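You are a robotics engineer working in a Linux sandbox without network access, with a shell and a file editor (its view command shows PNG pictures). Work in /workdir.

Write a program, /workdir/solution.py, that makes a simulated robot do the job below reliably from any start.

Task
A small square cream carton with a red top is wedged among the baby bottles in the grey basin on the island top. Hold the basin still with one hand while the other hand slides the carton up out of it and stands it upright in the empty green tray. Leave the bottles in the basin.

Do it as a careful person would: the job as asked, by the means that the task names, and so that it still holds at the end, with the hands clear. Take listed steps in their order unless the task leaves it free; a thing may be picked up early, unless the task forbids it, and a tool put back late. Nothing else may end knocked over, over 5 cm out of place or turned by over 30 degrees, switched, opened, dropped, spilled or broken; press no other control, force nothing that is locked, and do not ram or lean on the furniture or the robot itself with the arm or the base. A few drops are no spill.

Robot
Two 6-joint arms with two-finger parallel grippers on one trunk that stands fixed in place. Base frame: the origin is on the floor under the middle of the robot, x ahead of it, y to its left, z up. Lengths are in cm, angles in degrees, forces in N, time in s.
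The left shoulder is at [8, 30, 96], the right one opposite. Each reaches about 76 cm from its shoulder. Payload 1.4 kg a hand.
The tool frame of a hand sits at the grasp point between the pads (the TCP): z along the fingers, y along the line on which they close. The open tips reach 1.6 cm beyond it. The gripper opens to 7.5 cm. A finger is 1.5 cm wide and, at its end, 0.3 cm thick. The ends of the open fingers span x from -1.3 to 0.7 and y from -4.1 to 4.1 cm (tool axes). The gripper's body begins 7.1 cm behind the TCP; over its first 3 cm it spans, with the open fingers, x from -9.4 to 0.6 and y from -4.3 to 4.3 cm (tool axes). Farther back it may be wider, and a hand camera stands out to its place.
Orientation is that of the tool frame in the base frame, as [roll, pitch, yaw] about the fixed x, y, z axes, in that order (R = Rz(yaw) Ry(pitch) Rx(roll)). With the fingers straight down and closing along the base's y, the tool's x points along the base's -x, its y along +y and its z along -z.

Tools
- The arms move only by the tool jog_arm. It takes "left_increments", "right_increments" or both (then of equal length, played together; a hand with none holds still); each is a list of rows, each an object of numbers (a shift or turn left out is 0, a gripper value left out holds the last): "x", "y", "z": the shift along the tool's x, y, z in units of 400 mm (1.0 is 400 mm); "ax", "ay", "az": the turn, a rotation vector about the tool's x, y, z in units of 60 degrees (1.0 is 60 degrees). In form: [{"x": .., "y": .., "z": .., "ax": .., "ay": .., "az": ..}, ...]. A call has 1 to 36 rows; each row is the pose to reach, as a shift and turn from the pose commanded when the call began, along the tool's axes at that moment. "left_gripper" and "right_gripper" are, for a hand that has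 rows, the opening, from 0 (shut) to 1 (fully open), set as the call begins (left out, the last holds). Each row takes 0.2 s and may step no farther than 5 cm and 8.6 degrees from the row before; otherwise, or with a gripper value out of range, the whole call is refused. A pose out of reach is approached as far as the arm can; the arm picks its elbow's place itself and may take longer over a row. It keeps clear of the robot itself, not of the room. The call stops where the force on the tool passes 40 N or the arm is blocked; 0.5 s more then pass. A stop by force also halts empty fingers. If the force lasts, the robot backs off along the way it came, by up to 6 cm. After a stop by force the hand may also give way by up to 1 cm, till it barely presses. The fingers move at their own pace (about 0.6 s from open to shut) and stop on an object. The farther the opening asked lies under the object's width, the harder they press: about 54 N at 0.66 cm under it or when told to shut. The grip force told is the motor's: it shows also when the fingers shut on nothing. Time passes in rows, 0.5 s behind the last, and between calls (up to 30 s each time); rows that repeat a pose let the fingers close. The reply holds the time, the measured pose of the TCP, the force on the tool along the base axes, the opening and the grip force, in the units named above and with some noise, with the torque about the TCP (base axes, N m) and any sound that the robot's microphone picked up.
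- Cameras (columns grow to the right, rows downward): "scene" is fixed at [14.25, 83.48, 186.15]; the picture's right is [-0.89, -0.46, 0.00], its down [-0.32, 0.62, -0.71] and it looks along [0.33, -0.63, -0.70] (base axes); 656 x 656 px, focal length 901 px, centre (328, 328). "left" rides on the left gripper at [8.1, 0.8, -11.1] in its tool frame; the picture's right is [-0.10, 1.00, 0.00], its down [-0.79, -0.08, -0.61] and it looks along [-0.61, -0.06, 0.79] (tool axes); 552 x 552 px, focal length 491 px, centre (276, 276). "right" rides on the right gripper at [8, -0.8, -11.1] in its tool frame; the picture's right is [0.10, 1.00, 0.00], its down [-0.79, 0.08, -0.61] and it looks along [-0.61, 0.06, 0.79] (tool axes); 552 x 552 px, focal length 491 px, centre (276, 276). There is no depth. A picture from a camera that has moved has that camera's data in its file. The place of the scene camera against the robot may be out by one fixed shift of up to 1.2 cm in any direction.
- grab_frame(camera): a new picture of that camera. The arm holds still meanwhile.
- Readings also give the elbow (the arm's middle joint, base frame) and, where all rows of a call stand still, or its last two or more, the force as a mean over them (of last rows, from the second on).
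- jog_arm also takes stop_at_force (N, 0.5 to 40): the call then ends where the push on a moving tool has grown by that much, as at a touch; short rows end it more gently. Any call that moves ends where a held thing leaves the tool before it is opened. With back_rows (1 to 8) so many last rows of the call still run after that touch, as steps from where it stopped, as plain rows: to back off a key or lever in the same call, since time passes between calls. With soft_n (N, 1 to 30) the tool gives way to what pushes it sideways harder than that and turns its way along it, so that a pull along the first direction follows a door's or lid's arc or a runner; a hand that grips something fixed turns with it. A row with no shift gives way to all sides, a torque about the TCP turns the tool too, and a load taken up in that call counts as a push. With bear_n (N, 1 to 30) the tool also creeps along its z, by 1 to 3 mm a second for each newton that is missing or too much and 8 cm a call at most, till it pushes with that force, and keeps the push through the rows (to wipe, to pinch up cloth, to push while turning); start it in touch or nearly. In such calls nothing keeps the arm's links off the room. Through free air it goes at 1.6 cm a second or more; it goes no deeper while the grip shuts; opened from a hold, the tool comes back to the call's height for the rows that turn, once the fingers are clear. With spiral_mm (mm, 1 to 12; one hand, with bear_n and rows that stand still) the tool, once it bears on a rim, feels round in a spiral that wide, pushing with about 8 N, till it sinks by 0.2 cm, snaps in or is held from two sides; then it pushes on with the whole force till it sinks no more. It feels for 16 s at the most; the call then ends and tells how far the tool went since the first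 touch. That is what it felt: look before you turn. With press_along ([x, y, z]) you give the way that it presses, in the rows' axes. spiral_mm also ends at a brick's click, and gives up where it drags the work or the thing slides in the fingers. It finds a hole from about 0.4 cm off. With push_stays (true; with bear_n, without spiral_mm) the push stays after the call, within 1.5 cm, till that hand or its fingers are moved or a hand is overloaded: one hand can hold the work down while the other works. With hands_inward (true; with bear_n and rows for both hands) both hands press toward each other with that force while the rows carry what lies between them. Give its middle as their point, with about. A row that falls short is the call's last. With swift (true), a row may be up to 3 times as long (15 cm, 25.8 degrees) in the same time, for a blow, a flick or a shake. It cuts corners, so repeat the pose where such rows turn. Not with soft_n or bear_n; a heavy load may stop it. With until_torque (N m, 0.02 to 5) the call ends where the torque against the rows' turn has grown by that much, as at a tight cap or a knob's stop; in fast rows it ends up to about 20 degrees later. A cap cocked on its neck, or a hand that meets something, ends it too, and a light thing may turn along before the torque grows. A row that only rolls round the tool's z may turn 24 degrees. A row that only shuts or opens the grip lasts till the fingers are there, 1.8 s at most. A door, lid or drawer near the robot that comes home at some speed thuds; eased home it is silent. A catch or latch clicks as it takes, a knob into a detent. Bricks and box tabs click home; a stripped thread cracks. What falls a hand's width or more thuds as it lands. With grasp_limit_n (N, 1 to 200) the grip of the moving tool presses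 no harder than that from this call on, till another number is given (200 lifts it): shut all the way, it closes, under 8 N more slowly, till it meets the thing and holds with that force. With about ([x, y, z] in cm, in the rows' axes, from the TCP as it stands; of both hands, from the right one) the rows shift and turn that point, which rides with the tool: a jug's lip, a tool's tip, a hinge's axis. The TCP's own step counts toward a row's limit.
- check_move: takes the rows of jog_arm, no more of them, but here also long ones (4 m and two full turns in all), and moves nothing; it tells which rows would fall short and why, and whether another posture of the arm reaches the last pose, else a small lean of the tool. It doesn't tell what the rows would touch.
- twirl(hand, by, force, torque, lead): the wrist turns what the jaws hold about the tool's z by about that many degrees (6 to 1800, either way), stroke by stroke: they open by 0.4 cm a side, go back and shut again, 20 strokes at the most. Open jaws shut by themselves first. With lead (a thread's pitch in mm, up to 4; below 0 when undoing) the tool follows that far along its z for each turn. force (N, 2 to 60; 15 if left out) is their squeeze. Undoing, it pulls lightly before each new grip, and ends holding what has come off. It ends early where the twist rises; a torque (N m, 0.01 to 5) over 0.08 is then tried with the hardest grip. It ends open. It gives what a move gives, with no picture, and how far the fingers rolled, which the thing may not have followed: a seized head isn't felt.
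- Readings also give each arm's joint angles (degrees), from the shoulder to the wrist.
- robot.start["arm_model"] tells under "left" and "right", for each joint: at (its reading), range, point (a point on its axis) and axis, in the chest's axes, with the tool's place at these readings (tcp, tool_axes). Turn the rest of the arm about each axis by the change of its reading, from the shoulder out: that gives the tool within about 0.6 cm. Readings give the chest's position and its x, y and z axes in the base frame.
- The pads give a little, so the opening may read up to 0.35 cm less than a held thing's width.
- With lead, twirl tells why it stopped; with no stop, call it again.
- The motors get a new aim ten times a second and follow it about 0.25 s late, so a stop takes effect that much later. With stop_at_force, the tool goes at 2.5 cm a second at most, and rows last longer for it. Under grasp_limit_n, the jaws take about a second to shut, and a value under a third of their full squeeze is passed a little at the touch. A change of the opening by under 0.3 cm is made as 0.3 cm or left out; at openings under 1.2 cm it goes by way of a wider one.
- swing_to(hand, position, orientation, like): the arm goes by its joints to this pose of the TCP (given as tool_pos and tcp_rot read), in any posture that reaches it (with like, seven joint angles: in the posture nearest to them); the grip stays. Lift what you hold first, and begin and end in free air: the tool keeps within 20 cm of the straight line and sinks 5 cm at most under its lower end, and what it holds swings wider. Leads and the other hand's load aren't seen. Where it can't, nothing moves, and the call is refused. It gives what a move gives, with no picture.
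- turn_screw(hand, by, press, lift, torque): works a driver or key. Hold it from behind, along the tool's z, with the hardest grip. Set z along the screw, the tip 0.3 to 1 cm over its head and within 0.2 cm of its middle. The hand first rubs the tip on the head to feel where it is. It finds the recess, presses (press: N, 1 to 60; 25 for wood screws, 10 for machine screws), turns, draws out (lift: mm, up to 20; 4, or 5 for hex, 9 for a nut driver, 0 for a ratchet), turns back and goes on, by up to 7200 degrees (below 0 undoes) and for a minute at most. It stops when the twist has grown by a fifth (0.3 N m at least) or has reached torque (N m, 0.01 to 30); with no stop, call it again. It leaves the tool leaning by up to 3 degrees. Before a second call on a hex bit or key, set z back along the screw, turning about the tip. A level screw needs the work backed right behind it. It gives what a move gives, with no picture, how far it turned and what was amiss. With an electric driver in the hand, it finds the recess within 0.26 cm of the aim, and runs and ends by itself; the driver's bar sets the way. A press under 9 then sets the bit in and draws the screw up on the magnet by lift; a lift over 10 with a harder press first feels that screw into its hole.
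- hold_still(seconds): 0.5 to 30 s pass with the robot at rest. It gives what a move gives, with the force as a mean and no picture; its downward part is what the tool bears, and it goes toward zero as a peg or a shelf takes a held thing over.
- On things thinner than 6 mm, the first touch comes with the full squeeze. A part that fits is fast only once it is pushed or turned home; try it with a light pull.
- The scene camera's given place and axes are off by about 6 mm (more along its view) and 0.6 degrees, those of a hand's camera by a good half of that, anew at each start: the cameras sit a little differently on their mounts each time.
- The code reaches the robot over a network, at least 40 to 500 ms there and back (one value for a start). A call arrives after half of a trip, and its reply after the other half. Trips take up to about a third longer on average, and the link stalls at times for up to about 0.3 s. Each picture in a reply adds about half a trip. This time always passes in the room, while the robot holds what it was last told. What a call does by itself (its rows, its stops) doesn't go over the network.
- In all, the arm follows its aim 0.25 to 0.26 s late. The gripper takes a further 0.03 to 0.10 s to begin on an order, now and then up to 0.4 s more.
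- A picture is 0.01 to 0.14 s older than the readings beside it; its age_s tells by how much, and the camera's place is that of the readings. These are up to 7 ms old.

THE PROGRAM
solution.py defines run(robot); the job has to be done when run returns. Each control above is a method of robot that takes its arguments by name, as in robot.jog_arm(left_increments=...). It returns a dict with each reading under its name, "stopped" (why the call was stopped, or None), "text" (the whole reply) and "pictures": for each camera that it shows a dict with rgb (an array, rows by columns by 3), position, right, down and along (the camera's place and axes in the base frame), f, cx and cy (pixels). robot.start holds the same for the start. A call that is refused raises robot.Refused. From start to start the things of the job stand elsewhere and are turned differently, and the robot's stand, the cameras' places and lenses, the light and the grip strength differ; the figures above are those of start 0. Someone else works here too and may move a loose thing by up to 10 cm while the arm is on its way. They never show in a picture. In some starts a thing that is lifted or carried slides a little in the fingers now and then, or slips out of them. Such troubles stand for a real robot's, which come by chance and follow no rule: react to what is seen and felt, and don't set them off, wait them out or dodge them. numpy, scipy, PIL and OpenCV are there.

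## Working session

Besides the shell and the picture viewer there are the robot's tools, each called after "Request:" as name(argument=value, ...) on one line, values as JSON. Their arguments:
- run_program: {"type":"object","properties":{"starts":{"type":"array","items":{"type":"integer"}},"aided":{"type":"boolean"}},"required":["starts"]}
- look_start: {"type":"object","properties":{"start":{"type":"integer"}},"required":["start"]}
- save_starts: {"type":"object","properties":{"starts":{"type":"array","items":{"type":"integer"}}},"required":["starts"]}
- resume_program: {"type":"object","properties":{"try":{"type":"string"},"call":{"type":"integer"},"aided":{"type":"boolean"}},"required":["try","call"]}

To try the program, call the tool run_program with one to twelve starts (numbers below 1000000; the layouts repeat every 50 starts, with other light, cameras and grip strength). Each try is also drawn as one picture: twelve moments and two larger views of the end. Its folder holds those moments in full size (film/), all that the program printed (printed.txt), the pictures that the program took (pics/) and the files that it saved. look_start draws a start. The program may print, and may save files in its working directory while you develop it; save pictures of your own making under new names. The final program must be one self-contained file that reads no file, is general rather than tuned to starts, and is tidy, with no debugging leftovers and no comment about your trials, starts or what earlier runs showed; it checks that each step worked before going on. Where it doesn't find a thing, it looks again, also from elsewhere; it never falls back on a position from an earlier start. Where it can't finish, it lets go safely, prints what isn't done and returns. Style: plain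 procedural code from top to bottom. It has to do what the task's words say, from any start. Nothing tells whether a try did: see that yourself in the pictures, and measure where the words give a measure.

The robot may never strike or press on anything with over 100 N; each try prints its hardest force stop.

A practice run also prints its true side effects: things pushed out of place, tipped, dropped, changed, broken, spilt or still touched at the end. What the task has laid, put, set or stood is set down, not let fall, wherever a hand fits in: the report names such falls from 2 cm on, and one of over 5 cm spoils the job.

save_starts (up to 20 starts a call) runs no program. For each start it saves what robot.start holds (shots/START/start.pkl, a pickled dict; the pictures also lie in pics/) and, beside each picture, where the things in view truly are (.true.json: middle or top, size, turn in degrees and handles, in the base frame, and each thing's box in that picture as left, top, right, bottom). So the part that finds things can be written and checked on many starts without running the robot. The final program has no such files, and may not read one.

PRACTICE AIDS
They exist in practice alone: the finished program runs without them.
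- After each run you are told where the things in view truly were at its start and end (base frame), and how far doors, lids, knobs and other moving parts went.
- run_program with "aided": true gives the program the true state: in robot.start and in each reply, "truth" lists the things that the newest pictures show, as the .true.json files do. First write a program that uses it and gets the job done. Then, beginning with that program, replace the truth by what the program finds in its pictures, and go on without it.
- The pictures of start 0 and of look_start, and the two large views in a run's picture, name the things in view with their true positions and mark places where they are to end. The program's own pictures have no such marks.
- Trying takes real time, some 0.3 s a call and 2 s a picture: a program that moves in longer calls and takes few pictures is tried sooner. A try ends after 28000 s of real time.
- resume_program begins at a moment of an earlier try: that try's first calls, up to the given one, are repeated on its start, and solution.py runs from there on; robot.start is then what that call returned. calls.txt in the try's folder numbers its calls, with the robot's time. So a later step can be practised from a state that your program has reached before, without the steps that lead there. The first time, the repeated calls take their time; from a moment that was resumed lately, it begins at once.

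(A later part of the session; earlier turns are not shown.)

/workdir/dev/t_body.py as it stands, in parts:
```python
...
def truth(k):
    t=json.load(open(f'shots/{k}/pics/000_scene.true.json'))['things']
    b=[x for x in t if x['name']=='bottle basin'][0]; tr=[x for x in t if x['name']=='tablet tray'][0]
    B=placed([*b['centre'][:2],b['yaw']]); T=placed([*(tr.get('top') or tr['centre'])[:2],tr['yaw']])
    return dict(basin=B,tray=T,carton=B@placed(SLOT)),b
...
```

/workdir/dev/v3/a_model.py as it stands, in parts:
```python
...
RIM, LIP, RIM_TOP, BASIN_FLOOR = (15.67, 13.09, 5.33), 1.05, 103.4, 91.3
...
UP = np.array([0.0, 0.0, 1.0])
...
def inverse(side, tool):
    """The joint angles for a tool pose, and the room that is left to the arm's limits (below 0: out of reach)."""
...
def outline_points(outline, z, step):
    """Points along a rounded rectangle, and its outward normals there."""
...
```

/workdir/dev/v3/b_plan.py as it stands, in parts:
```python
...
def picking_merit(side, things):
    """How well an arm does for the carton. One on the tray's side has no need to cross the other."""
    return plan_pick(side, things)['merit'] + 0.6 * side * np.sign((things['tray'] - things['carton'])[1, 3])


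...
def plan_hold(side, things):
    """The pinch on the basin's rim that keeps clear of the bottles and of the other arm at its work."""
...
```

```bash
cd /workdir && grep -v '^tray was\|^unmoved\|^beyond' runs/021_start48/trace.txt | grep '^t[0-9.]* r\|truth right\|FAILED\|^fit' | cut -c1-230 | sed -n 1,70p
```

```text
t6.6 r 12 at [ 21.2 -42.8 114. ] err [-0.2  0.  -0. ] lag [ 0.3  0.1  0.2 -0.4  0.3  0.6] dq [ -1 -12   5  -7   0  10] Fz 0.2 w 7.51 0.0  
fit standing {'carton': 0.88} [60, 58, 59]
fit  {'carton': 0.88, 'basin': 0.51} [118, 65, 84, 95]
fit [-0.71  0.14  0.99  0.6   0.61  0.54 -0.31  2.98  1.73  0.32 -0.48  0.54] {'carton': 0.85, 'basin': 0.82} [129, 129, 129, 42, 44, 44]
fit  {'carton': 0.89, 'basin': 0.52} [119, 64, 86, 96]
t30.0 r 21 gripper=1.00 at [ 40.    2.8 110.8] err [-0.4  0.1 -0.2] lag [-0.2  0.4 -0.5 -0.5 -0.3 -0.3] dq [10  6 -3 -3  0  0] Fz -3.1 w 7.51 0.2  
   truth right bot [57.5, 11.6, 97.1] 180 0 lid [49.5, 7.1, 104.4] 90 0 tab [39.9, -23.0, 93.0] 72 0
fit [ 0.51  0.41  0.5   1.39 -0.09 -1.03  0.76  2.85  1.38  0.32  0.24  0.1 ] {'carton': 0.78, 'basin': 0.73} [131, 130, 131, 21, 22, 22]
t36.3 r 15 gripper=0.53 at [ 53.8  -2.5 108.4] err [ 0.2 -0.2  0.2] lag [-0.1  0.7 -0.5  0.1 -0.6  0.5] dq [-6  9 -7  2 -8  8] Fz -6.1 w 4.0 0.1  
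fit  {} []
t39.2 r 8 at [ 55.1   0.3 105.9] err [ 0.2 -0.5  2.8] lag [ 0.7  2.1  1.7 -0.5  0.8  0.3] dq [ 1  2  2 -5  1  2] Fz 4.8 w 4.0 0.0  
t40.7 r 3 at [ 55.3   0.6 105.6] err [ 0.4 -0.2  2.5] lag [ 1.5  3.7  1.8  2.2  2.8 -0.6] dq [ 1  1  2 -1  1  0] Fz 10.3 w 3.97 0.1  
t42.6 r 3 at [ 54.6   1.6 100.4] err [-0.3  0.8 -2.7] lag [0.4 1.9 0.5 3.  1.6 0.1] dq [ 1  2  0  3  2 -1] Fz 4.2 w 3.97 8.3  
t44.1 r 3 at [ 54.6   1.1 100.6] err [-0.3  0.3 -2.4] lag [-0.3  0.3 -0.3  2.1  0.2  1. ] dq [-1 -2 -1  1 -1  1] Fz 1.5 w 3.86 2.8  
t45.5 r 3 limit_n=15.00 gripper=0.00 at [ 54.5   1.  100.7] err [-0.  -0.2  0. ] lag [-0.2  0.3  0.2  1.4  0.2  1.9] dq [0 0 0 0 0 0] Fz 2.7 w 3.62 11.6  
FAILED the basin's rim wasn't caught
t49.4 r 3 gripper=0.53 at [ 54.6   1.  100.7] err [ 0.  0. -0.] lag [-0.   0.  -0.1  0.1 -0.  -0. ] dq [0 0 0 0 0 0] Fz 2.1 w 3.94 0.0  
t51.4 r 6 at [ 53.4  -2.2 104.5] err [-0.  -0.2 -1.5] lag [ 0.2  0.7 -4.4  2.7 -0.2 -0.9] dq [-2 -2 -4  7 -1 -2] Fz -1.0 w 3.94 0.1  
t56.9 r 23 gripper=0.53 at [ 20.7 -42.4 115.7] err [-0.6  0.5  1.7] lag [ 0.4  0.4 -0.  -0.2  0.2  0.1] dq [ -8 -12   8   2   5  -5] Fz 2.0 w 3.94 0.0  
fit standing {'carton': 0.9} [57, 55, 56]
fit  {'carton': 0.9, 'basin': 0.57} [116, 94, 82, 99]
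fit [-0.71  0.13  0.88  0.8   0.44  0.55 -0.28  3.09  2.    0.33 -0.49 -0.04] {'carton': 0.82, 'basin': 0.8} [121, 121, 121, 46, 46, 46]
fit  {'carton': 0.91, 'basin': 0.6} [115, 95, 78, 99, 46, 37, 35, 42]
t80.4 r 22 gripper=1.00 at [ 40.9   3.7 110.2] err [-0.4 -0.2 -0.7] lag [ 0.3  0.6 -1.  -0.7  0.3 -0.6] dq [10  6 -3 -3  0  0] Fz -3.4 w 7.51 0.1  
   truth right bot [58.4, 12.7, 97.1] 180 0 lid [50.3, 8.2, 104.4] 90 0 tab [39.9, -23.0, 93.0] 72 0
fit [ 0.49  0.43  0.53  1.4   0.28 -1.05  0.71  2.98  1.73  0.35  0.39  0.05] {'carton': 0.79, 'basin': 0.7} [130, 129, 129, 40, 40, 39]
t87.1 r 15 gripper=0.53 at [ 54.6  -1.3 108.1] err [ 0.1  0.  -0.1] lag [ 0.2  2.  -4.1  2.2 -0.2  0. ] dq [-5 10 -7  3 -8  9] Fz -0.1 w 3.94 0.1  
fit  {} []
t89.9 r 7 at [ 55.8   1.1 105.7] err [ 0.1 -0.7  2.7] lag [ 1.2  4.1 -3.4  2.3  1.1 -0.8] dq [ 1  3  1 -4  1  2] Fz 3.3 w 3.92 0.1  
t91.3 r 3 at [ 55.7   2.4 100.8] err [-0.   0.6 -2.3] lag [ 0.5  2.2 -4.1  3.   0.4 -0.9] dq [ 1  2  1  0  1 -1] Fz 2.4 w 3.94 0.0  
t92.5 r 2 at [ 55.5   2.  100.9] err [-0.2  0.2 -2.1] lag [ 0.1  0.7 -4.9  2.4 -0.2 -0.8] dq [-1 -2 -1  1 -1  0] Fz -3.0 w 3.94 0.0  
t93.8 r 2 at [ 55.7   1.7 103.1] err [-0.1 -0.1  0.1] lag [ 0.2  0.7 -4.5  1.7 -0.2 -0.5] dq [ 0 -1 -1 -1 -1  0] Fz -1.7 w 3.94 0.4  
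t99.5 r 3 limit_n=15.00 gripper=0.00 at [ 56.    1.1 104.4] err [ 0.3 -0.6  1.3] lag [ 0.1  0.1 -0.1  0.1 -0.  -0. ] dq [0 0 0 0 0 0] Fz -1.3 w 0.0 1.0  
FAILED the basin's rim wasn't caught
t101.2 r 3 gripper=0.53 at [ 56.    1.  104.4] err [ 0. -0.  0.] lag [ 0.1 -0.   0.  -0.  -0.  -0. ] dq [0 0 0 0 0 0] Fz -0.5 w 4.0 0.0  
t103.4 r 7 at [ 54.8  -1.9 108.6] err [ 0.2  0.2 -0.9] lag [-0.1 -0.4 -1.   0.8 -0.5 -0.4] dq [-1 -1 -4  6 -1 -1] Fz -2.8 w 4.0 0.1  
t109.3 r 24 gripper=0.53 at [ 21.3 -42.6 114.9] err [-0.   0.3  0.9] lag [-0.2 -0.4  0.7 -0.   0.1 -0.1] dq [ -7 -11   9   2   5  -6] Fz 4.1 w 4.0 0.0  
fit standing {'carton': 0.9} [62, 60, 60]
fit  {'carton': 0.9, 'basin': 0.52} [114, 95, 102, 95]
fit [-0.71  0.14  0.89  0.75  0.26  0.36 -0.14  3.24  2.35  0.41 -0.52 -1.09] {'carton': 0.83, 'basin': 0.81} [123, 123, 123, 36, 32, 34]
fit  {'carton': 0.91, 'basin': 0.55} [114, 96, 98, 80]
t133.0 r 23 gripper=1.00 at [ 42.    5.  110.6] err [-0.1 -0.5 -0.3] lag [ 0.2  0.2 -0.2 -0.4  0.3 -0.6] dq [ 9  7 -4 -3  0  0] Fz -2.0 w 7.51 0.1  
   truth right bot [58.9, 14.9, 97.1] -179 0 lid [51.0, 9.9, 104.4] 92 0 tab [39.9, -23.0, 93.0] 72 0
fit [ 0.48  0.4   0.48  1.54  0.52 -0.79  0.77  3.13  2.05  0.44  0.33 -0.76] {'carton': 0.8, 'basin': 0.68} [128, 128, 128, 39, 38, 38]
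t139.8 r 14 gripper=0.53 at [ 56.5   1.2 108.5] err [0.2 0.3 0.5] lag [-0.2 -0.4  1.7 -1.1 -0.5  0.3] dq [-5  9 -5 -1 -7 10] Fz -3.7 w 3.94 0.1  
t141.0 r 2 at [ 56.4   1.  107.6] err [ 0.1  0.1 -0.4] lag [-0.3 -1.   2.  -1.2 -0.4  0.3] dq [ 0 -1  2 -1 -1  1] Fz 1.9 w 3.94 0.1  
t142.2 r 2 at [ 56.5   0.9 107.6] err [ 0.1  0.  -0.4] lag [-0.2 -1.6  2.2 -1.2 -0.3  0.2] dq [ 0 -1  0  0  0  0] Fz 2.1 w 3.94 0.0  
t143.5 r 2 at [ 56.4   0.9 107.6] err [ 0.1 -0.  -0.5] lag [-0.1 -2.1  2.1 -1.2 -0.2  0.2] dq [ 0 -1  0  0  0  0] Fz 0.0 w 3.94 0.1  
fit  {'carton': 0.09, 'basin': 0.49} [45, 40, 35, 43]
t146.4 r 6 at [ 57.8   3.4 105.7] err [-0.4 -0.5  2.6] lag [ 0.3  1.   0.9 -0.5  0.6 -0.2] dq [ 1  4 -1 -4  1  1] Fz -0.1 w 3.92 0.0  
t147.9 r 3 at [ 58.3   4.  105.3] err [0.1 0.1 2.3] lag [ 0.4  2.7  0.6  1.8  1.3 -0.7] dq [ 0  3 -1  1  1  0] Fz 5.4 w 3.92 0.2  
t149.1 r 2 at [ 58.4   4.  105.1] err [0.2 0.2 2. ] lag [ 0.5  3.5  1.7  2.9  2.1 -1.2] dq [ 0  2  0  2  1 -1] Fz 3.3 w 3.89 0.0  
t150.4 r 2 at [ 58.4   4.1 105. ] err [0.2 0.2 2. ] lag [ 0.5  4.4  2.6  4.3  2.8 -1.7] dq [ 0  1  1  1  1 -1] Fz 9.0 w 3.89 0.1  
t153.6 r 3 limit_n=15.00 gripper=0.00 at [ 58.5   3.9 103.1] err [ 0.1 -0.2 -1.9] lag [ 0.5  3.3  1.9  3.6  1.7 -1.3] dq [0 0 0 0 0 0] Fz 7.7 w 0.0 23.1  
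FAILED the basin's rim wasn't caught
t155.3 r 3 gripper=0.53 at [ 58.5   4.8 104.8] err [-0.   0.9  1.7] lag [-0.1  3.7  2.8  5.7  2.6 -2.1] dq [0 0 0 0 0 0] Fz 9.8 w 3.94 0.1  
t157.2 r 5 at [ 56.7   2.2 104.9] err [ 0.2  0.5 -4.6] lag [-0.8  0.7  0.8  5.2  1.  -1.5] dq [-2 -5  0  5 -2 -1] Fz 3.9 w 3.97 0.0  
t163.0 r 25 gripper=0.53 at [ 19.9 -42.4 112.2] err [-1.4  0.5 -1.8] lag [-0.6 -0.2  0.6  0.2 -0.3 -0.4] dq [ -8 -11   7   4   4  -7] Fz 1.9 w 4.0 0.1  
fit standing {'carton': 0.91} [61, 57, 61]
fit  {'carton': 0.9, 'basin': 0.61} [119, 82, 78, 98, 45, 33, 41, 33]
t170.9 r 22 gripper=1.00 at [ 42.9   0.2 110.4] err [-0.1 -0.7 -0.6] lag [ 0.1  0.6 -1.  -0.1 -0.1 -0.2] dq [ 9  7 -4 -3  0  0] Fz -2.6 w 7.51 0.0  
   truth right bot [58.1, 6.2, 97.1] 173 0 lid [49.6, 2.4, 104.4] 83 0 tab [39.9, -23.0, 93.0] 72 0
fit [ 0.53  0.33  0.47  1.49  0.06 -0.55  0.18  2.64  1.39  0.33  0.39 -0.35] {'carton': 0.82, 'basin': 0.64} [115, 115, 115, 25, 25, 25]
t176.7 r 18 gripper=1.00 at [ 23.3 -26.1 101.8] err [0.3 0.3 0.9] lag [-0.9 -0.4  0.9 -0.3 -0.5 -0.4] dq [ -5 -12  11   2   0   0] Fz 1.2 w 7.51 0.0  
   truth right bot [58.1, 6.2, 97.1] 173 0 tab [39.9, -23.0, 93.0] 72 0 lid [49.6, 2.4, 104.4] 83 0
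t180.6 r 12 gripper=1.00 at [ 21.2 -42.8 113.4] err [-0.2  0.  -0.6] lag [-1.2  0.4 -0.7  0.2 -1.1 -0.4] dq [-14   3  -7   2   0   0] Fz -1.3 w 7.51 0.0  
fit  {'carton': 0.91, 'basin': 0.57} [117, 78, 98, 98]
fit [-0.57  0.18  1.16  0.44  0.45  0.34 -0.34  2.53  1.79  0.48 -0.33  0.55] {'carton': 0.78, 'basin': 0.86} [124, 124, 124, 43, 44, 43]
fit  {'carton': 0.9, 'basin': 0.57} [117, 82, 98, 100]
t209.4 r 21 gripper=1.00 at [ 44.3  -1.4 111. ] err [ 0.6 -0.7  0. ] lag [ 0.2  0.1  0.1 -0.5 -0.  -0.4] dq [10  7 -5 -2  0  0] Fz -3.5 w 7.51 0.1  
```

View /workdir/runs/021_start48/film.png

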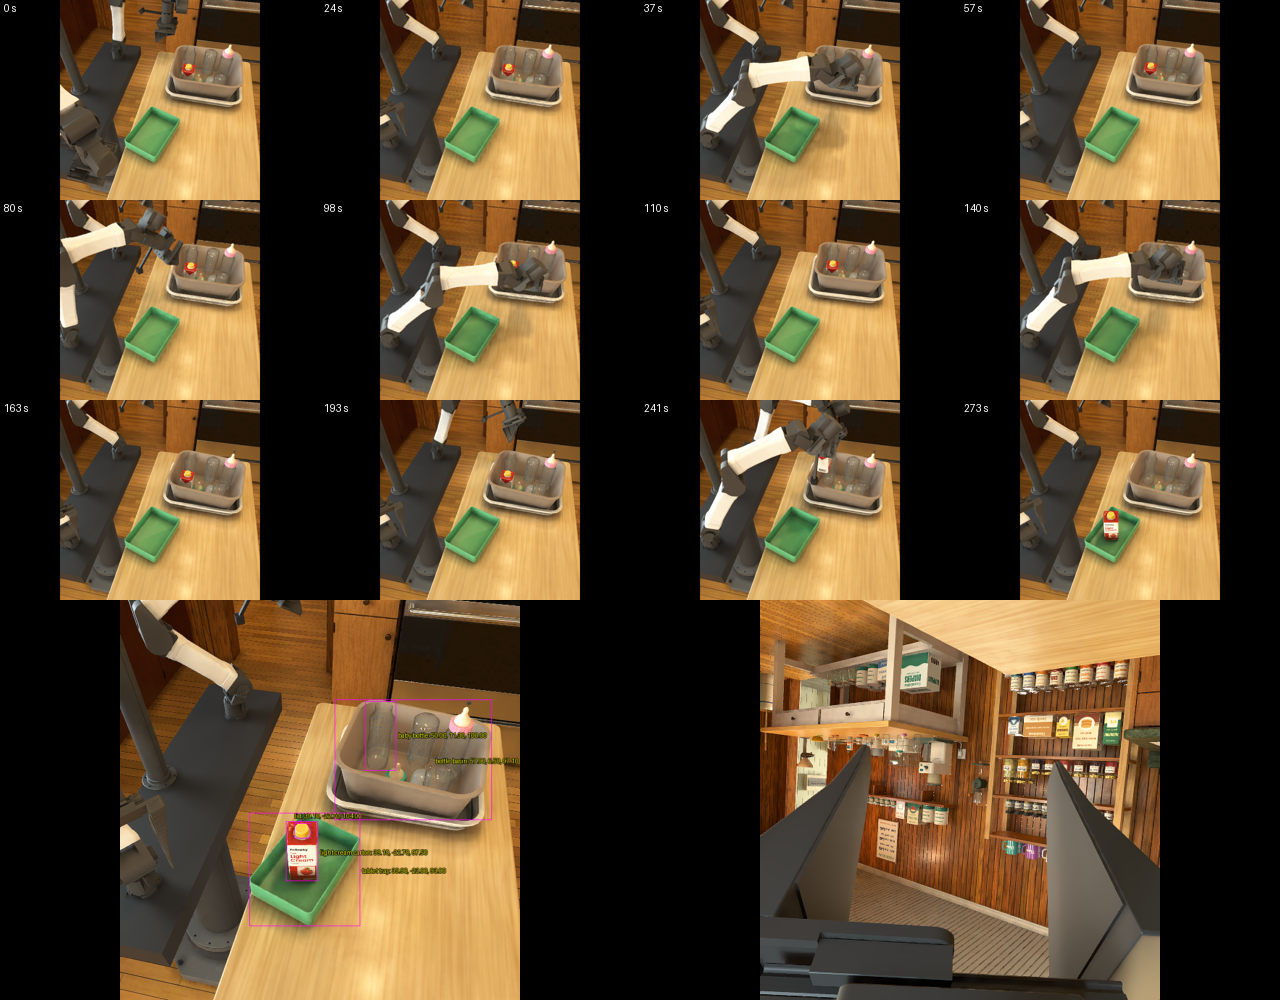

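```bash
cd /workdir && cat src/c_see.py
```

```text
# ---------------------------------------------------------------- seeing

def colours(picture):
    blurred = cv2.GaussianBlur(picture['rgb'].astype(np.float32), (0, 0), 0.7)
    red, green, blue = cv2.split(blurred)
    return dict(any=np.log(blurred + 25), yellow=(np.minimum(red, green) - blue) / (red + 20),
                red=(red - np.maximum(green, blue)) / (red + 20), green=(green - red) / (green + 20))


def project(picture, points):
    offset = np.asarray(points) - picture['position']
    depth = offset @ picture['along']
    scale = picture['f'] / np.where(depth > 0.5, depth, np.nan)
    return np.stack([picture['cx'] + scale * (offset @ picture['right']),
                     picture['cy'] + scale * (offset @ picture['down'])], -1)


def at_height(picture, pixels, z):
    """Where the rays through these pixels meet a level plane."""
    x, y = np.moveaxis((np.asarray(pixels) - [picture['cx'], picture['cy']]) / picture['f'], -1, 0)
    rays = picture['along'] + np.multiply.outer(x, picture['right']) + np.multiply.outer(y, picture['down'])
    return picture['position'] + rays * ((z - picture['position'][2]) / rays[..., 2:])


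def flat_edge(picture, thing, outline, z, step):
    """Points on a level outline of a thing, and the edge's outward normals in the picture."""
    points, normals = outline_points(outline, z, step)
    pixels, along, outward = (project(picture, carried(thing, points + 0.05 * way))
                              for way in (0, np.cross(UP, normals), normals))
    across = (along - pixels)[:, ::-1] * [1, -1]
    across *= np.sign((across * (outward - pixels)).sum(1))[:, None]
    return points, across / np.linalg.norm(across, axis=1, keepdims=True)


def cap_edge(picture, carton):
    """Points on the cap's silhouette, and its outward normals in the picture."""
    rings = [(0.08, CAP_BOTTOM), (0, CAP_BOTTOM + 0.1), (0.03, CAP_TOP - 0.2), (0.2, CAP_TOP)]
    points = np.concatenate([outline_points((CAP_RADIUS - inset,) * 3, z, 0.17)[0] for inset, z in rings])
    pixels = np.nan_to_num(project(picture, carried(carton, points)))
    hull = cv2.convexHull(pixels.astype(np.float32), returnPoints=False)[:, 0]
    hull = np.append(hull, hull[0])
    way = np.r_[0, np.cumsum(np.linalg.norm(np.diff(pixels[hull], axis=0), axis=1) + 1e-6)]
    at = np.linspace(0, way[-1], 40, endpoint=False)
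    before, after, middle = (np.stack([np.interp((at + more) % way[-1], way, column[hull])
                                       for column in np.c_[pixels, points].T], 1) for more in (-1.5, 1.5, 0))
    across = (after - before)[:, 1::-1] * [1, -1]
    across *= np.sign((across * (middle[:, :2] - pixels.mean(0))).sum(1))[:, None]
    return middle[:, 2:], across / (np.linalg.norm(across, axis=1, keepdims=True) + 1e-9)


def finger_edge(picture, tool):
    """Points on the open fingers' silhouettes, and their normals in the picture."""
    counts = [10, 12, 2, 6, 14]
    lines = np.concatenate([np.linspace(a, b, count + 2)[1:-1] for a, b, count in zip(FINGER, FINGER[1:], counts)])
    points, ways = (np.r_[part, part * [1, -1, 1]] for part in (lines, np.repeat(np.diff(FINGER, axis=0), counts, 0)))
    along = project(picture, carried(tool, points + 0.01 * ways)) - project(picture, carried(tool, points))
    return points, along[:, ::-1] * [1, -1] / np.linalg.norm(along, axis=1, keepdims=True)


def edges_of(picture, things):
    """The things' edges as (thing, colour that changes there, points, normals in the picture)."""
    edges = []
    if 'fingers' in things:
        edges += [('fingers', 'any', *finger_edge(picture, things['fingers']))]
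    if 'basin' in things:
        edges += [('basin', 'any', *flat_edge(picture, things['basin'], np.subtract(RIM, inset), RIM_TOP, 0.6))
                  for inset in (0, LIP)]
    if 'carton' in things:
        edges += [('carton', 'red', *flat_edge(picture, things['carton'], RED_TOP, CARTON_TOP, 0.4)),
                  ('carton', 'yellow', *cap_edge(picture, things['carton']))]
    return edges


def edge_strengths(image, pixels, normals, span):
    """How clear an edge is at each pixel step from -span to span along the normals."""
    steps = np.arange(-span - 1, span + 2)
    profile = 0
    beside = (-4, -2, 0, 2, 4) if image.ndim == 3 else (-1.5, 0, 1.5)
    for aside in beside:
        at = (pixels + aside * normals[:, ::-1] * [1, -1] - 0.5)[:, None] + steps[:, None] * normals[:, None]
        profile = profile + cv2.remap(image, at.astype(np.float32), None, cv2.INTER_LINEAR,
                                      borderMode=cv2.BORDER_REPLICATE) / len(beside)
    fall = (profile[:, :-2] - profile[:, 2:]) / 2
    if image.ndim == 3:
        change = np.linalg.norm(fall, axis=2)
        return change / (change + 0.02 + change.mean(1, keepdims=True))
    return 1.5 * np.maximum(fall, 0) ** 2 / (fall ** 2 + 0.05 ** 2)


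def measure_edges(picture, images, model, x, span):
    """For the model's edge points in view: their strengths, their motion with each parameter, and their thing."""
    things, nudged = model(x), [model(x + 0.01 * unit) for unit in np.eye(len(x))]
    middle = np.array(picture['rgb'].shape[1::-1]) / 2
    strengths, motions, names = [np.zeros((0, 2 * span + 1))], [np.zeros((0, len(x)))], []
    for name, colour, points, normals in edges_of(picture, things):
        pixels = project(picture, carried(things[name], points))
        seen = np.isfinite(normals).all(1) & (np.abs(pixels - middle) < middle - 4).all(1)
        if seen.any():
            moved = project(picture, carried(np.array([other[name] for other in nudged]), points[seen]))
            strengths.append(edge_strengths(images[colour], pixels[seen], normals[seen], span))
            motions.append(np.nan_to_num(((moved - pixels[seen]) * normals[seen]).sum(-1).T / 0.01))
            names += [name] * seen.sum()
    return np.concatenate(strengths), np.concatenate(motions), np.array(names)


def align(picture, images, model, x, sigma, spread, spans, seed=0):
    """Fits model(x), the things' poses, to the picture's edges: by random search, then by least squares.

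    Returns x, the fit's score and, for each thing, the share of its edge points that lie on an edge.
    """
    random = np.random.default_rng(seed)
    for span in spans:
        strengths, motions, names = measure_edges(picture, images, model, x, span)
        if len(names) < 20:
            return x, 0, {}
        rows, step = np.arange(len(names)), np.zeros(len(x))
        if span > 5:
            scatter = np.linalg.inv(np.linalg.inv(spread) + motions.T @ motions / len(rows) / (span / 2.5) ** 2)
            for blur in np.geomspace(span / 5, 0.8, 7):
                wide = gaussian_filter1d(maximum_filter1d(strengths, 2 * int(blur) + 1, axis=1), blur, axis=1)
                wide = np.pad(wide, ((0, 0), (1, 1)), constant_values=0.2)
                tries = np.vstack([step, random.multivariate_normal(step, scatter, 1500)])
                columns = np.clip(np.rint(tries @ motions.T).astype(int) + span + 1, 0, 2 * span + 2)
                scores = wide[rows, columns].sum(1) - 0.5 * (((x + tries) / sigma) ** 2).sum(1)
                best = tries[np.argsort(-scores)[:40]]
                step, scatter = best[:15].mean(0), 0.25 * scatter + np.cov(best.T)
        else:
            peak = (strengths * np.exp(-np.arange(-span, span + 1) ** 2 / 18)).argmax(1).clip(1, 2 * span - 1)
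            before, top, after = (strengths[rows, peak + i] for i in (-1, 0, 1))
            found = peak - span + np.clip(0.5 * (before - after) / np.minimum(before - 2 * top + after, -1e-3), -1, 1)
            for _ in range(6):
                weights = np.clip(top - 0.25, 0, 1) / (1 + ((found - motions @ step) / 1.2) ** 2)
                step = np.linalg.solve(motions.T @ (motions * weights[:, None]) + np.diag(sigma ** -2.0),
                                       motions.T @ (weights * found) - x / sigma ** 2)
        x = x + step
    on_edge = (top > 0.4) & (np.abs(found - motions @ step) < 1.5)
    score = weights.sum() - 0.5 * ((x / sigma) ** 2).sum()
    return x, score, {name: on_edge[names == name].mean() for name in set(names)}


def cap_pixels(images, size):
    """The middles of yellow spots, about size pixels wide, that have red around them; the likeliest first."""
    spots = []
    for least in (0.4, 0.28):
        yellow = ((images['yellow'] > least) & (images['red'] < 0.4)).astype(np.uint8)
        _, labels, stats, middles = cv2.connectedComponentsWithStats(
            cv2.morphologyEx(yellow, cv2.MORPH_OPEN, np.ones((3, 3))))
        for i in np.flatnonzero((stats[:, 4] > 0.12 * size ** 2) & (stats[:, 4] < 1.6 * size ** 2)):
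            (x, y), near = middles[i].astype(int), int(1.2 * size)
            red = (images['red'][max(0, y - near):y + near, max(0, x - near):x + near] > least + 0.1).sum() / size ** 2
            if red > 0.08 and all(np.linalg.norm(middles[i] - other) > size / 2 for _, other in spots):
                spots.append((min(red, 0.6) * images['yellow'][labels == i].mean() ** 2, middles[i] + 0.5))
    return [middle for _, middle in sorted(spots, key=lambda spot: -spot[0])]


def find_mount(picture, tool):
    """The move, in the tool's axes, from a hand camera's given place to its true one, by where it sees the fingers."""
    def fingers(x):
        return shift(CAMERA) @ pose(x[:3], Rotation.from_rotvec(x[3:], degrees=True).as_matrix()) @ shift(-CAMERA)

    sigma = np.full(6, 0.3)
    x, _, shares = align(picture, colours(picture), lambda x: dict(fingers=tool @ fingers(x)), np.zeros(6), sigma,
                         np.diag(sigma ** 2), (30, 12, 5, 5))
    DEBUG('mount', x, shares)
    return np.linalg.inv(fingers(x)) if shares.get('fingers', 0) > 0.6 else np.eye(4)


def fit_hand_view(picture, side, read, mount, things):
    """Finds, from a hand camera's picture, the offsets of the arm's joint readings and where basin and carton are."""
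    images, joints = colours(picture), inverse(side, read)[0]
    in_basin = np.linalg.inv(things['basin']) @ things['carton']
    sigma = np.array([1, 0.7, 1.2, 2, 2, 3, 1.5, 1.5, 2, 0.4, 0.4, 3])

    def in_room(x):
        basin = things['basin'] @ placed(x[6:9])
        return dict(basin=basin, carton=basin @ in_basin @ placed(x[9:]))

    def model(x):
        as_read = read @ np.linalg.inv(forward(side, joints + x[:6]) @ mount)
        return {name: as_read @ thing for name, thing in in_room(x).items()}

    def cap_at(x):
        return project(picture, carried(model(x)['carton'], [(CAP_BOTTOM + CAP_TOP) / 2 * UP]))[0]

    zero = np.zeros(len(sigma))
    slopes = np.stack([(cap_at(0.01 * unit) - cap_at(zero)) / 0.01 for unit in np.eye(len(sigma))], 1)
    spread = np.linalg.inv(slopes.T @ slopes / 9 + np.diag(sigma ** -2.0))
    distance = np.linalg.norm(things['carton'][:3, 3] + CAP_TOP * UP - picture['position'])
    guesses = [spread @ slopes.T @ (pixel - cap_at(zero)) / 9
               for pixel in cap_pixels(images, 2 * CAP_RADIUS * picture['f'] / distance)]
    fits = [align(picture, images, model, guess, sigma, spread, (30, 12, 5, 5, 5), seed)
            for guess in [x for x in guesses if np.linalg.norm(x / sigma) < 5][:2] for seed in range(3)]
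    x, _, shares = max(fits, key=lambda fit: fit[1], default=(zero, 0, {}))
    DEBUG('fit', picture, model(x), x, shares, [round(f[1]) for f in fits])
    if shares.get('basin', 0) < 0.46 or shares.get('carton', 0) < 0.35:
        return None
    return x[:6], in_room(x)


def in_workspace(point):
    return 25 < point[0] < 95 and abs(point[1]) < 60


def find_basin(picture):
    """The poses of the basin and of the carton in it, from the scene camera, or None."""
    images, fits = colours(picture), []
    sigma = np.array([1, 1, 5, 0.5, 0.5, 3])
    size = 2 * CAP_RADIUS * picture['f'] * picture['along'][2] / (CAP_TOP - picture['position'][2])
    caps = [at_height(picture, pixel, (CAP_BOTTOM + CAP_TOP) / 2) for pixel in cap_pixels(images, size)]
    for cap in [cap for cap in caps if in_workspace(cap)][:3]:
        cartons = [placed([cap[0], cap[1], yaw]) for yaw in range(0, 360, 5)]
        support = []
        for carton in cartons:
            basin = carton @ np.linalg.inv(placed(SLOT))
            points, normals = flat_edge(picture, basin, np.subtract(RIM, LIP / 2), RIM_TOP, 1.0)
            strengths = edge_strengths(images['any'], project(picture, carried(basin, points)), normals, 9)
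            support.append(strengths[:, :9].max(1).sum() + strengths[:, 10:].max(1).sum())
        peaks = np.flatnonzero(support == maximum_filter1d(support, 5, mode='wrap'))
        for i in sorted(peaks, key=lambda i: -support[i])[:4]:
            def model(x, carton=cartons[i]):
                return dict(basin=carton @ placed(x[:3]) @ np.linalg.inv(placed(SLOT)),
                            carton=carton @ placed(x[:3]) @ placed(x[3:]))
            x, score, shares = align(picture, images, model, np.zeros(6), sigma, np.diag(sigma ** 2), (14, 5, 5))
            fits.append((score, shares, model(x)))
    _, shares, things = max(fits, key=lambda fit: fit[0], default=(0, {}, None))
    DEBUG('fit', picture, things or {}, '', shares, [round(f[0]) for f in fits])
    return things if shares.get('basin', 0) > 0.28 and shares.get('carton', 0) > 0.3 else None


def find_standing_carton(picture, floor):
    """The pose of the carton where it stands upright on a surface at that height, or None."""
    images, fits, sigma = colours(picture), [], np.array([0.7, 0.7, 15, 0.3])
    middle = (CAP_BOTTOM + CAP_TOP) / 2 + floor - BASIN_FLOOR
    far = np.linalg.norm(at_height(picture, [picture['cx'], picture['cy']], middle) - picture['position'])
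    for pixel in cap_pixels(images, 2 * CAP_RADIUS * picture['f'] / (far if picture['along'][2] < -0.5 else 25))[:3]:
        cap = at_height(picture, pixel, middle)
        for yaw in (0, 30, 60) * bool(in_workspace(cap)):
            def model(x, carton=shift(cap - (CAP_BOTTOM + CAP_TOP) / 2 * UP) @ turn('z', yaw)):
                return dict(carton=carton @ placed(x) @ shift(x[3] * UP))
            x, score, shares = align(picture, images, model, np.zeros(4), sigma, np.diag(sigma ** 2), (10, 5, 5))
            fits.append((score, shares, model(x)))
    _, shares, things = max(fits, key=lambda fit: fit[0], default=(0, {}, None))
    DEBUG('fit', picture, things or {}, 'standing', shares, [round(f[0]) for f in fits])
    return things['carton'] if shares.get('carton', 0) > 0.5 else None


def beyond_trays(rays, places):
    """How far the rays through a green patch's border pass outside trays at these places."""
    offsets = rays - places[:, None, None, :2]
    cos, sin = (part(np.radians(places[:, 2, None, None])) for part in (np.cos, np.sin))
    local = np.stack([cos * offsets[..., 0] + sin * offsets[..., 1], cos * offsets[..., 1] - sin * offsets[..., 0]], -1)
    return outside(local, TRAY).min(1)


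def find_tray(picture, expected=None):
    """The pose of the green tray, or None. A tray that shows no green outside its expected pose is still there."""
    green = cv2.morphologyEx((colours(picture)['green'] > 0.16).astype(np.uint8), cv2.MORPH_OPEN, np.ones((3, 3)))
    count, labels, stats, middles = cv2.connectedComponentsWithStats(green)
    levels, random, found = np.linspace(ISLAND_TOP, TRAY_TOP, 5), np.random.default_rng(0), []
    spots = at_height(picture, middles, levels[2])
    for i in [i for i in range(1, count) if stats[i, 4] > 800 and in_workspace(spots[i])]:
        near = [j for j in range(1, count) if stats[j, 4] > 150 and np.linalg.norm(spots[j] - spots[i]) < 16]
        patch = np.isin(labels, near).astype(np.uint8)
        border = np.concatenate(cv2.findContours(patch, cv2.RETR_EXTERNAL, cv2.CHAIN_APPROX_NONE)[0])[:, 0] + 0.5
        rays = np.array([at_height(picture, border[::len(border) // 120 + 1], z) for z in levels])
        if expected is not None:
            DEBUG('beyond', np.percentile(outside(carried(np.linalg.inv(expected), rays), TRAY).min(0), [90, 97, 100]))
            if np.percentile(outside(carried(np.linalg.inv(expected), rays), TRAY).min(0), 90) < 1.2:
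                return expected
        places = np.stack(combinations(spots[i, 0] + np.arange(-6, 7, 1.5), spots[i, 1] + np.arange(-6, 7, 1.5),
                                       np.arange(0, 180, 12.0)), 1)
        for blur in (1.2, 0.8, 0.5, 0.35, 0.25, 0.25):
            beyond = beyond_trays(rays[..., :2], places) / blur
            support = (np.exp(-beyond ** 2) - np.clip(beyond - 1, 0, 2)).mean(1)
            best = places[np.argsort(-support)[:12]]
            places = np.vstack([best, np.repeat(best, 40, 0) + random.normal(size=(480, 3)) * blur * [0.5, 0.5, 4]])
        corners = np.concatenate([outline_points(TRAY, z, 1)[0] for z in levels[[0, -1]]])
        hull = cv2.convexHull(project(picture, carried(placed(best[0]), corners)).astype(np.float32))
        share = patch.sum() / cv2.contourArea(hull)
        DEBUG('tray', best[0], round(support.max(), 2), round(share, 2))
        if support.max() > 0.15 and 0.4 < share < 1.15:
            found.append((share, placed(best[0])))
    return max(found, key=lambda one: one[0], default=(0, None))[1]


def find_things(picture):
    """The poses of those things that the picture shows; the basin is known by the carton in it."""
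    things = dict(tray=find_tray(picture), carton=find_standing_carton(picture, TRAY_FLOOR))
    things = {name: thing for name, thing in things.items() if thing is not None}
    if 'carton' in things and carton_within(things, 'tray', TRAY):
        return things
    return things | (find_basin(picture) or {})
```

```bash
cd /workdir && cat dev/t_plan2.py | head -60; cat dev/final.py; cat dev/ed.py; ls shots | wc -l; ls runs/021_start48 runs/021_start48/pics | head -90 | tr '\n' ' '
```

```text
import sys,time
__name__='x'; exec(open('dev/t_body.py').read())
def hd(T): return np.degrees(np.arctan2(T[1,2],T[0,2]))
for k in map(int,sys.argv[1:]):
    things,b=truth(k); t0=time.time()
    P={s:plan_pick(s,things) for s in (1,-1)}; s=max(P,key=lambda s:picking_merit(s,things))
    pin=plan_hold(-s,things); hb=arm_balls(-s,inverse(-s,pin)[0][None],1)
    g=plan_pick(s,things,other=hb); q,sp=inverse(s,g['pose']); C,R=arm_balls(s,q,g['opening'])
    lift=plan_lift(s,things,g,g['pose']); ac,lo=plan_placing(s,things,g,lift[-1]); load=carton_in_hand(g,things['carton'])
    L=forward(s,lift); end=(np.linalg.inv(things['tray'])@forward(s,lo[-1])@np.linalg.inv(g['pose'])@things['carton'])[:2,3]
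    print(k,int(b['yaw']),'s',s,f"m{P[1]['merit']:.1f}/{P[-1]['merit']:.1f} d{g['depth']} t{tilt_of(g['pose']):.0f} h{hd(g['pose']):.0f} sp{sp:.1f}",
      f"fing{clearance((C[R==0],0),things):.1f} rest{clearance((C[R>0],R[R>0]),things):.1f} gap{gap(hb,arm_balls(s,lift[::3],7.5))[0]:.1f}/{gap(hb,arm_balls(s,np.r_[ac[::3],lo[::3]],7.5))[0]:.1f}",
      f"lift{clearance((carried(L,load),0),things,(to_basin,)).min():.1f} dt{tilt_of(L[-1])-tilt_of(L[0]):.0f} low{clearance((carried(forward(s,lo),load),0),things,(to_basin,to_tray)).min():.1f}/{clearance(arm_balls(s,lo,7.5),things).min():.1f} sp{inverse(s,forward(s,lo[-1]))[1]:.1f}",end,f'{time.time()-t0:.0f}s')
import re,ast,builtins
parts=[open(f'src/{n}.py').read().strip('\n') for n in ('a_model','b_plan','c_see','d_move','e_job')]
s='\n\n\n'.join(parts)+'\n'
s=''.join(l for l in s.splitlines(True) if not re.match(r'\s*(DEBUG\(|before = joints_of\(arm\)$)',l))
open('solution.py','w').write(s)
t=ast.parse(s); exec(s,{})
print(len(s.splitlines()),'lines; long:',[i+1 for i,l in enumerate(s.splitlines()) if len(l)>120],'DEBUG' in s)
loads=[n.id for n in ast.walk(t) if isinstance(n,ast.Name) and isinstance(n.ctx,ast.Load)]
top=[n.name for n in t.body if isinstance(n,(ast.FunctionDef,ast.ClassDef))]+[m.id for n in t.body if isinstance(n,ast.Assign) for m in ast.walk(n) if isinstance(m,ast.Name) and isinstance(m.ctx,ast.Store)]
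print('unused top:',[n for n in top if n not in loads])
for f in [n for n in t.body if isinstance(n,ast.FunctionDef)]:
    L={n.id for n in ast.walk(f) if isinstance(n,ast.Name) and isinstance(n.ctx,ast.Load)}
    S={n.id for n in ast.walk(f) if isinstance(n,ast.Name) and isinstance(n.ctx,ast.Store)}|{a.arg for a in f.args.args}
    if S-L-{'_'}: print(f.name,S-L-{'_'})
def sub(f,*pairs):
    s=open(f).read()
    for a,b in pairs:
        assert s.count(a)==1,(f,a,s.count(a))
        s=s.replace(a,b)
    open(f,'w').write(s)
80
runs/021_start48: calls.txt film film.png fit1.png fit10.png fit11.png fit12.png fit13.png fit14.png fit15.png fit16.png fit17.png fit18.png fit19.png fit2.png fit20.png fit21.png fit22.png fit23.png fit24.png fit25.png fit26.png fit3.png fit4.png fit5.png fit6.png fit7.png fit8.png fit9.png jogs.pkl pics printed.txt solution.py trace.txt  runs/021_start48/pics: 000_left.json 000_left.png 000_right.json 000_right.png 000_scene.json 000_scene.png 004_scene.json 004_scene.png 007_left.json 007_left.png 009_left.json 009_left.png 012_scene.json 012_scene.png 015_right.json 015_right.png 018_scene.json 018_scene.png 031_scene.json 031_scene.png 034_left.json 034_left.png 036_left.json 036_left.png 039_scene.json 039_scene.png 042_right.json 042_right.png 045_scene.json 045_scene.png 059_scene.json 059_scene.png 062_left.json 062_left.png 064_left.json 064_left.png 067_scene.json 067_scene.png 069_right.json 069_right.png 075_scene.json 075_scene.png 086_scene.json 086_scene.png 088_right.json 088_right.png 091_right.json 091_right.png 093_scene.json 093_scene.png 095_left.json 095_left.png 099_scene.json 
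```

Request:
save_starts(starts=[40,41,42,43,44,45,46,47,48,49])

```text
shots/40: start.pkl, pics/000_scene.true.json, pics/000_right.true.json, pics/000_left.true.json
shots/41: start.pkl, pics/000_scene.true.json, pics/000_right.true.json, pics/000_left.true.json
shots/42: start.pkl, pics/000_scene.true.json, pics/000_right.true.json, pics/000_left.true.json
shots/43: start.pkl, pics/000_scene.true.json, pics/000_right.true.json, pics/000_left.true.json
shots/44: start.pkl, pics/000_scene.true.json, pics/000_right.true.json, pics/000_left.true.json
shots/45: start.pkl, pics/000_scene.true.json, pics/000_right.true.json, pics/000_left.true.json
shots/46: start.pkl, pics/000_scene.true.json, pics/000_right.true.json, pics/000_left.true.json
shots/47: start.pkl, pics/000_scene.true.json, pics/000_right.true.json, pics/000_left.true.json
shots/48: start.pkl, pics/000_scene.true.json, pics/000_right.true.json, pics/000_left.true.json
shots/49: start.pkl, pics/000_scene.true.json, pics/000_right.true.json, pics/000_left.true.json
```

```bash
cd /workdir && cat dev/t_body.py | head -30; ls shots | sort -n | tr '\n' ' '
```

```text
import json,pickle,sys
exec(open('src/a_model.py').read()+open('src/b_plan.py').read())
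np.set_printoptions(precision=1,suppress=True,linewidth=200)
def truth(k):
    t=json.load(open(f'shots/{k}/pics/000_scene.true.json'))['things']
    b=[x for x in t if x['name']=='bottle basin'][0]; tr=[x for x in t if x['name']=='tablet tray'][0]
    B=placed([*b['centre'][:2],b['yaw']]); T=placed([*(tr.get('top') or tr['centre'])[:2],tr['yaw']])
    return dict(basin=B,tray=T,carton=B@placed(SLOT)),b
if __name__=='__main__':
  for k in map(int,sys.argv[1:]):
    things,b=truth(k); o=[k,int(b['yaw'])]
    for side in (1,-1):
        tilts=np.arange(35,86,5); rt=[plan_set_down(side,things,101.5,t)[1] for t in tilts]
        for depth in (2,3):
            face,mis,tilt,ahead=combinations([0,90,180,270],[-4,0,4],np.arange(35,86,2.5),[0,1,2])
            G=things['carton']@shift((CARTON_TOP-depth)*UP)@turn('z',face+mis)@shift(np.multiply.outer(ahead,[1,0,0]))@turn('y',180-tilt)@shift([-0.7,0,-1.6])
            q,sp=inverse(side,G); bl=arm_balls(side,q,7.3)
            r1=clearance(bl,things,(to_basin,)); r2=clearance(bl,things,(to_bottles,to_tray,to_island)); tr=np.interp(tilt,tilts,rt)
            m=np.minimum(np.minimum(r1,r2)-1,0)*2+1.5*np.minimum(sp-1.5,0)+0.5*tr-0.01*abs(mis)-0.02*abs(ahead-1)
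            i=m.argmax()
            if m[i]>-4: o.append(f'| s{side} d{depth} m{m[i]:.1f} t{tilt[i]:.0f} a{ahead[i]} rim{r1[i]:.1f} bot{r2[i]:.1f} sp{sp[i]:.1f} tr{tr[i]:.1f}')
    print(*o)
0 1 2 3 4 5 6 7 8 9 10 11 12 13 14 15 16 17 18 19 20 21 22 23 24 25 26 27 28 29 30 31 32 33 34 35 36 37 38 39 40 41 42 43 44 45 46 47 48 49 50 51 52 53 54 55 56 57 58 59 60 61 62 63 64 65 66 67 68 69 70 71 72 73 74 75 76 77 78 79 80 81 82 83 84 85 86 87 88 89 
```

```bash
cd /workdir && export OMP_NUM_THREADS=1 && cat > dev/t_hold.py <<'E'
import sys,time
__name__='x'; exec(open('dev/t_body.py').read())
def describe(side,things,pin):
    L=np.linalg.inv(things['basin'])@pin
    pts,nrm=outline_points(np.subtract(RIM,LIP/2),RIM_TOP-0.25,0.1)
    i=np.linalg.norm(pts-L[:3,3],axis=1).argmin()
    y=L[:3,1]*np.sign(L[:3,1]@nrm[i]); slant=np.degrees(np.arcsin(y[2])); z=L[:3,2]
    sweep=np.degrees(np.arcsin(z@np.cross(UP,nrm[i])))
    q,sp=inverse(side,pin)
    return f"at{pts[i,:2]} slant{slant:.0f} sweep{sweep:.0f} sp{sp:.1f} q{q.round().astype(int)}"
if 'NOMAIN' not in globals():
  for k in map(int,sys.argv[1:]):
    things,b=truth(k)
    M={s:picking_merit(s,things) for s in (1,-1)}; s=max(M,key=M.get)
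    pin=plan_hold(-s,things)
    print(k,b['centre'][:2],int(b['yaw']),'hold',-s,f'm{M[1]:.1f}/{M[-1]:.1f}',describe(-s,things,pin),flush=True)
E
(python dev/t_hold.py $(seq 0 24) > /tmp/h1.txt &) ; python dev/t_hold.py $(seq 25 49) > /tmp/h2.txt; sleep 8; cat /tmp/h1.txt /tmp/h2.txt | sort -k4,4n -k2,2
```

```text
10 [42.9, 17.2] -135 hold 1 m-1.5/2.3 at[  6.2 -12.6] slant-15 sweep-20 sp5.6 q[ 18 -20 112  66 101  63]
22 [44.8, 15.3] -135 hold 1 m-1.4/2.3 at[  6.2 -12.6] slant-15 sweep-20 sp5.8 q[ 21 -14 108  65 102  66]
32 [44.8, 15.3] -135 hold 1 m-1.3/2.3 at[  6.2 -12.6] slant-15 sweep-20 sp5.8 q[ 21 -14 108  65 102  66]
36 [46.6, 13.5] -135 hold 1 m-1.4/2.3 at[  4.7 -12.6] slant-15 sweep-10 sp4.0 q[  33  -10  108   66   97 -102]
39 [47.0, 13.1] -135 hold 1 m-2.2/2.3 at[  4.7 -12.6] slant-15 sweep-10 sp4.1 q[  33   -9  107   66   97 -102]
17 [47.3, 7.7] -135 hold 1 m-3.7/2.3 at[  4.7 -12.6] slant-15 sweep-10 sp5.5 q[ 42  -1  99  66  99 -93]
11 [47.4, 12.7] -135 hold 1 m-2.3/2.3 at[  4.7 -12.6] slant-15 sweep-10 sp4.2 q[  33   -8  106   66   97 -101]
27 [47.6, 15.1] -135 hold 1 m-1.3/2.3 at[  4.7 -12.6] slant-15 sweep-10 sp3.0 q[  28  -10  108   65   95 -106]
41 [47.6, 8.0] -135 hold 1 m-4.5/2.3 at[  4.7 -12.6] slant-15 sweep-10 sp5.5 q[ 41  -1  99  66  99 -94]
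37 [48.7, 16.2] -135 hold 1 m-1.7/2.3 at[  6.3 -12.6] slant-15 sweep-10 sp3.0 q[  29  -10  108   65   95 -106]
26 [49.5, 10.6] -135 hold 1 m-2.6/2.3 at[  4.7 -12.6] slant-15 sweep-10 sp4.5 q[  35   -2  100   65   97 -100]
43 [52.0, 19.5] -135 hold 1 m-3.0/1.8 at[  6.2 -12.6] slant-15 sweep-20 sp6.9 q[ 8 -2 98 61 97 54]
15 [52.2, 7.9] -135 hold 1 m-9.5/2.2 at[  4.7 -12.6] slant-15 sweep-10 sp4.8 q[ 36   7  91  66  98 -99]
18 [52.2, 7.9] -135 hold 1 m-8.2/2.2 at[  4.7 -12.6] slant-15 sweep-10 sp4.8 q[ 36   7  91  66  98 -99]
40 [52.5, 7.6] -135 hold 1 m-8.2/2.2 at[  4.7 -12.6] slant-15 sweep-10 sp4.8 q[ 36   8  90  66  98 -99]
24 [52.6, 7.5] -135 hold 1 m-7.3/2.2 at[  4.7 -12.6] slant-15 sweep-10 sp4.8 q[ 36   8  90  66  98 -99]
25 [52.8, 14.4] -135 hold 1 m-4.1/2.0 at[  6.3 -12.6] slant-15 sweep-10 sp2.8 q[  28   -1   99   64   95 -107]
46 [53.4, 6.7] -135 hold 1 m-5.2/2.2 at[  8.  -12.6] slant-25 sweep0 sp5.0 q[ 36   2  97  56  86 -98]
29 [54.7, 22.2] -135 hold 1 m-0.9/1.4 at[  9.4 -12.6] slant-15 sweep-20 sp6.9 q[ 7 -1 97 60 97 53]
20 [54.8, 15.2] -135 hold 1 m-1.5/1.8 at[  6.3 -12.6] slant-15 sweep-10 sp2.1 q[  25    2   96   64   94 -110]
2 [55.5, 11.7] -135 hold 1 m-2.9/2.0 at[  6.3 -12.6] slant-15 sweep-10 sp3.3 q[  30    7   91   65   96 -105]
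9 [56.1, 16.5] -135 hold 1 m-1.9/1.6 at[  7.9 -12.6] slant-15 sweep-10 sp2.0 q[  24    3   96   64   94 -110]
45 [56.9, 17.3] -135 hold 1 m-3.0/1.4 at[  6.2 -12.6] slant-15 sweep-20 sp6.6 q[11  9 86 62 98 56]
8 [57.9, 18.3] -135 hold 1 m-1.9/1.4 at[  6.2 -12.6] slant-15 sweep-20 sp6.6 q[ 9 11 84 62 98 55]
6 [62.7, 18.6] -135 hold 1 m-7.1/0.7 at[  7.8 -12.6] slant-15 sweep-20 sp5.9 q[ 9 20 72 64 98 55]
5 [47.6, -5.4] -45 hold -1 m-2.0/-7.9 at[  9.8 -12.6] slant-15 sweep20 sp6.3 q[11 14 80 63 98 57]
49 [46.5, -12.0] 0 hold -1 m0.5/-6.9 at[-15.1   5.8] slant-5 sweep-30 sp6.8 q[ 39   2  94  61  70 -48]
1 [47.8, -12.0] 0 hold -1 m0.3/-11.1 at[-15.1   5.8] slant-5 sweep-30 sp6.7 q[ 37   4  92  61  69 -50]
3 [51.8, -12.0] 0 hold -1 m-0.1/-3.8 at[-15.1   4.3] slant-5 sweep-30 sp5.8 q[ 31  10  84  65  67 -56]
31 [53.1, -17.0] 0 hold -1 m-0.5/-11.9 at[-15.1   7.2] slant-15 sweep-20 sp6.6 q[ 34   8  88  61  81 -57]
12 [57.5, -12.2] 0 hold -1 m-2.0/-10.4 at[-15.1   4.1] slant-15 sweep-20 sp5.9 q[ 32  18  74  64  81 -58]
16 [57.5, -11.6] 0 hold -1 m-1.6/-9.2 at[-15.1   4.1] slant-15 sweep-20 sp5.9 q[ 33  19  73  64  81 -58]
19 [57.5, -5.4] 0 hold -1 m-0.7/-9.2 at[-15.1   4.2] slant-15 sweep-30 sp6.4 q[ 37  22  71  57  75 -53]
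23 [57.5, -12.1] 0 hold -1 m-2.0/-16.0 at[-15.1   2.5] slant-15 sweep-20 sp6.0 q[ 30  17  76  64  80 -60]
28 [57.5, -8.9] 0 hold -1 m-0.6/-10.7 at[-15.1   2.5] slant-15 sweep-20 sp5.8 q[ 35  21  71  65  82 -56]
35 [57.5, -4.7] 0 hold -1 m-0.7/-8.2 at[-15.1   7.3] slant-15 sweep-30 sp4.6 q[ 41  28  63  59  77 -49]
38 [57.5, -10.9] 0 hold -1 m-1.2/-4.5 at[-15.1   4.1] slant-15 sweep-20 sp5.8 q[ 34  20  72  65  82 -57]
47 [57.5, -10.3] 0 hold -1 m-0.8/-10.5 at[-15.1   2.5] slant-15 sweep-20 sp5.9 q[ 33  19  74  64  81 -58]
13 [57.5, 12.5] 180 hold 1 m1.0/1.3 at[  7.7 -12.6] slant-15 sweep-30 sp7.3 q[ 1 19 75 54 78  9]
21 [57.5, 12.1] 180 hold 1 m1.0/1.3 at[  9.3 -12.6] slant-15 sweep-30 sp8.5 q[ 2 15 80 53 78  9]
30 [57.5, 12.8] 180 hold 1 m1.0/1.3 at[  7.7 -12.6] slant-15 sweep-30 sp7.3 q[ 1 19 75 55 77  8]
34 [57.5, 10.0] 180 hold 1 m0.6/1.5 at[  9.3 -12.6] slant-15 sweep-30 sp8.4 q[ 5 15 80 53 80 12]
4 [57.5, 11.7] 180 hold 1 m1.0/1.4 at[  9.3 -12.6] slant-15 sweep-30 sp8.5 q[ 2 15 80 53 78 10]
44 [57.5, 11.5] 180 hold 1 m1.0/1.4 at[  4.5 -12.6] slant-15 sweep-30 sp4.8 q[ 2 27 64 58 78 10]
48 [57.5, 11.6] 180 hold 1 m1.0/1.4 at[  4.5 -12.6] slant-15 sweep-30 sp4.8 q[ 2 27 64 58 78 10]
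7 [57.5, 10.1] 180 hold 1 m1.0/1.5 at[  9.3 -12.6] slant-15 sweep-30 sp8.5 q[ 5 15 80 53 80 12]
0 [72.5, 24.5] 180 hold -1 m0.5/-17.3 at[10.9 12.5] slant-55 sweep52 sp2.6 q[ 36  51  50  11 100  66]
14 [72.5, 18.9] 180 hold -1 m-0.3/-1.8 at[ 7.8 12.6] slant-55 sweep50 sp2.4 q[27 52 48 12 83 59]
33 [72.5, 18.1] 180 hold -1 m-0.1/-1.0 at[ 4.6 12.6] slant-55 sweep60 sp2.1 q[27 55 46  5 92 59]
42 [72.5, 23.6] 180 hold -1 m0.5/-16.0 at[ 7.8 12.6] slant-55 sweep60 sp2.0 q[34 55 46  6 98 61]
```

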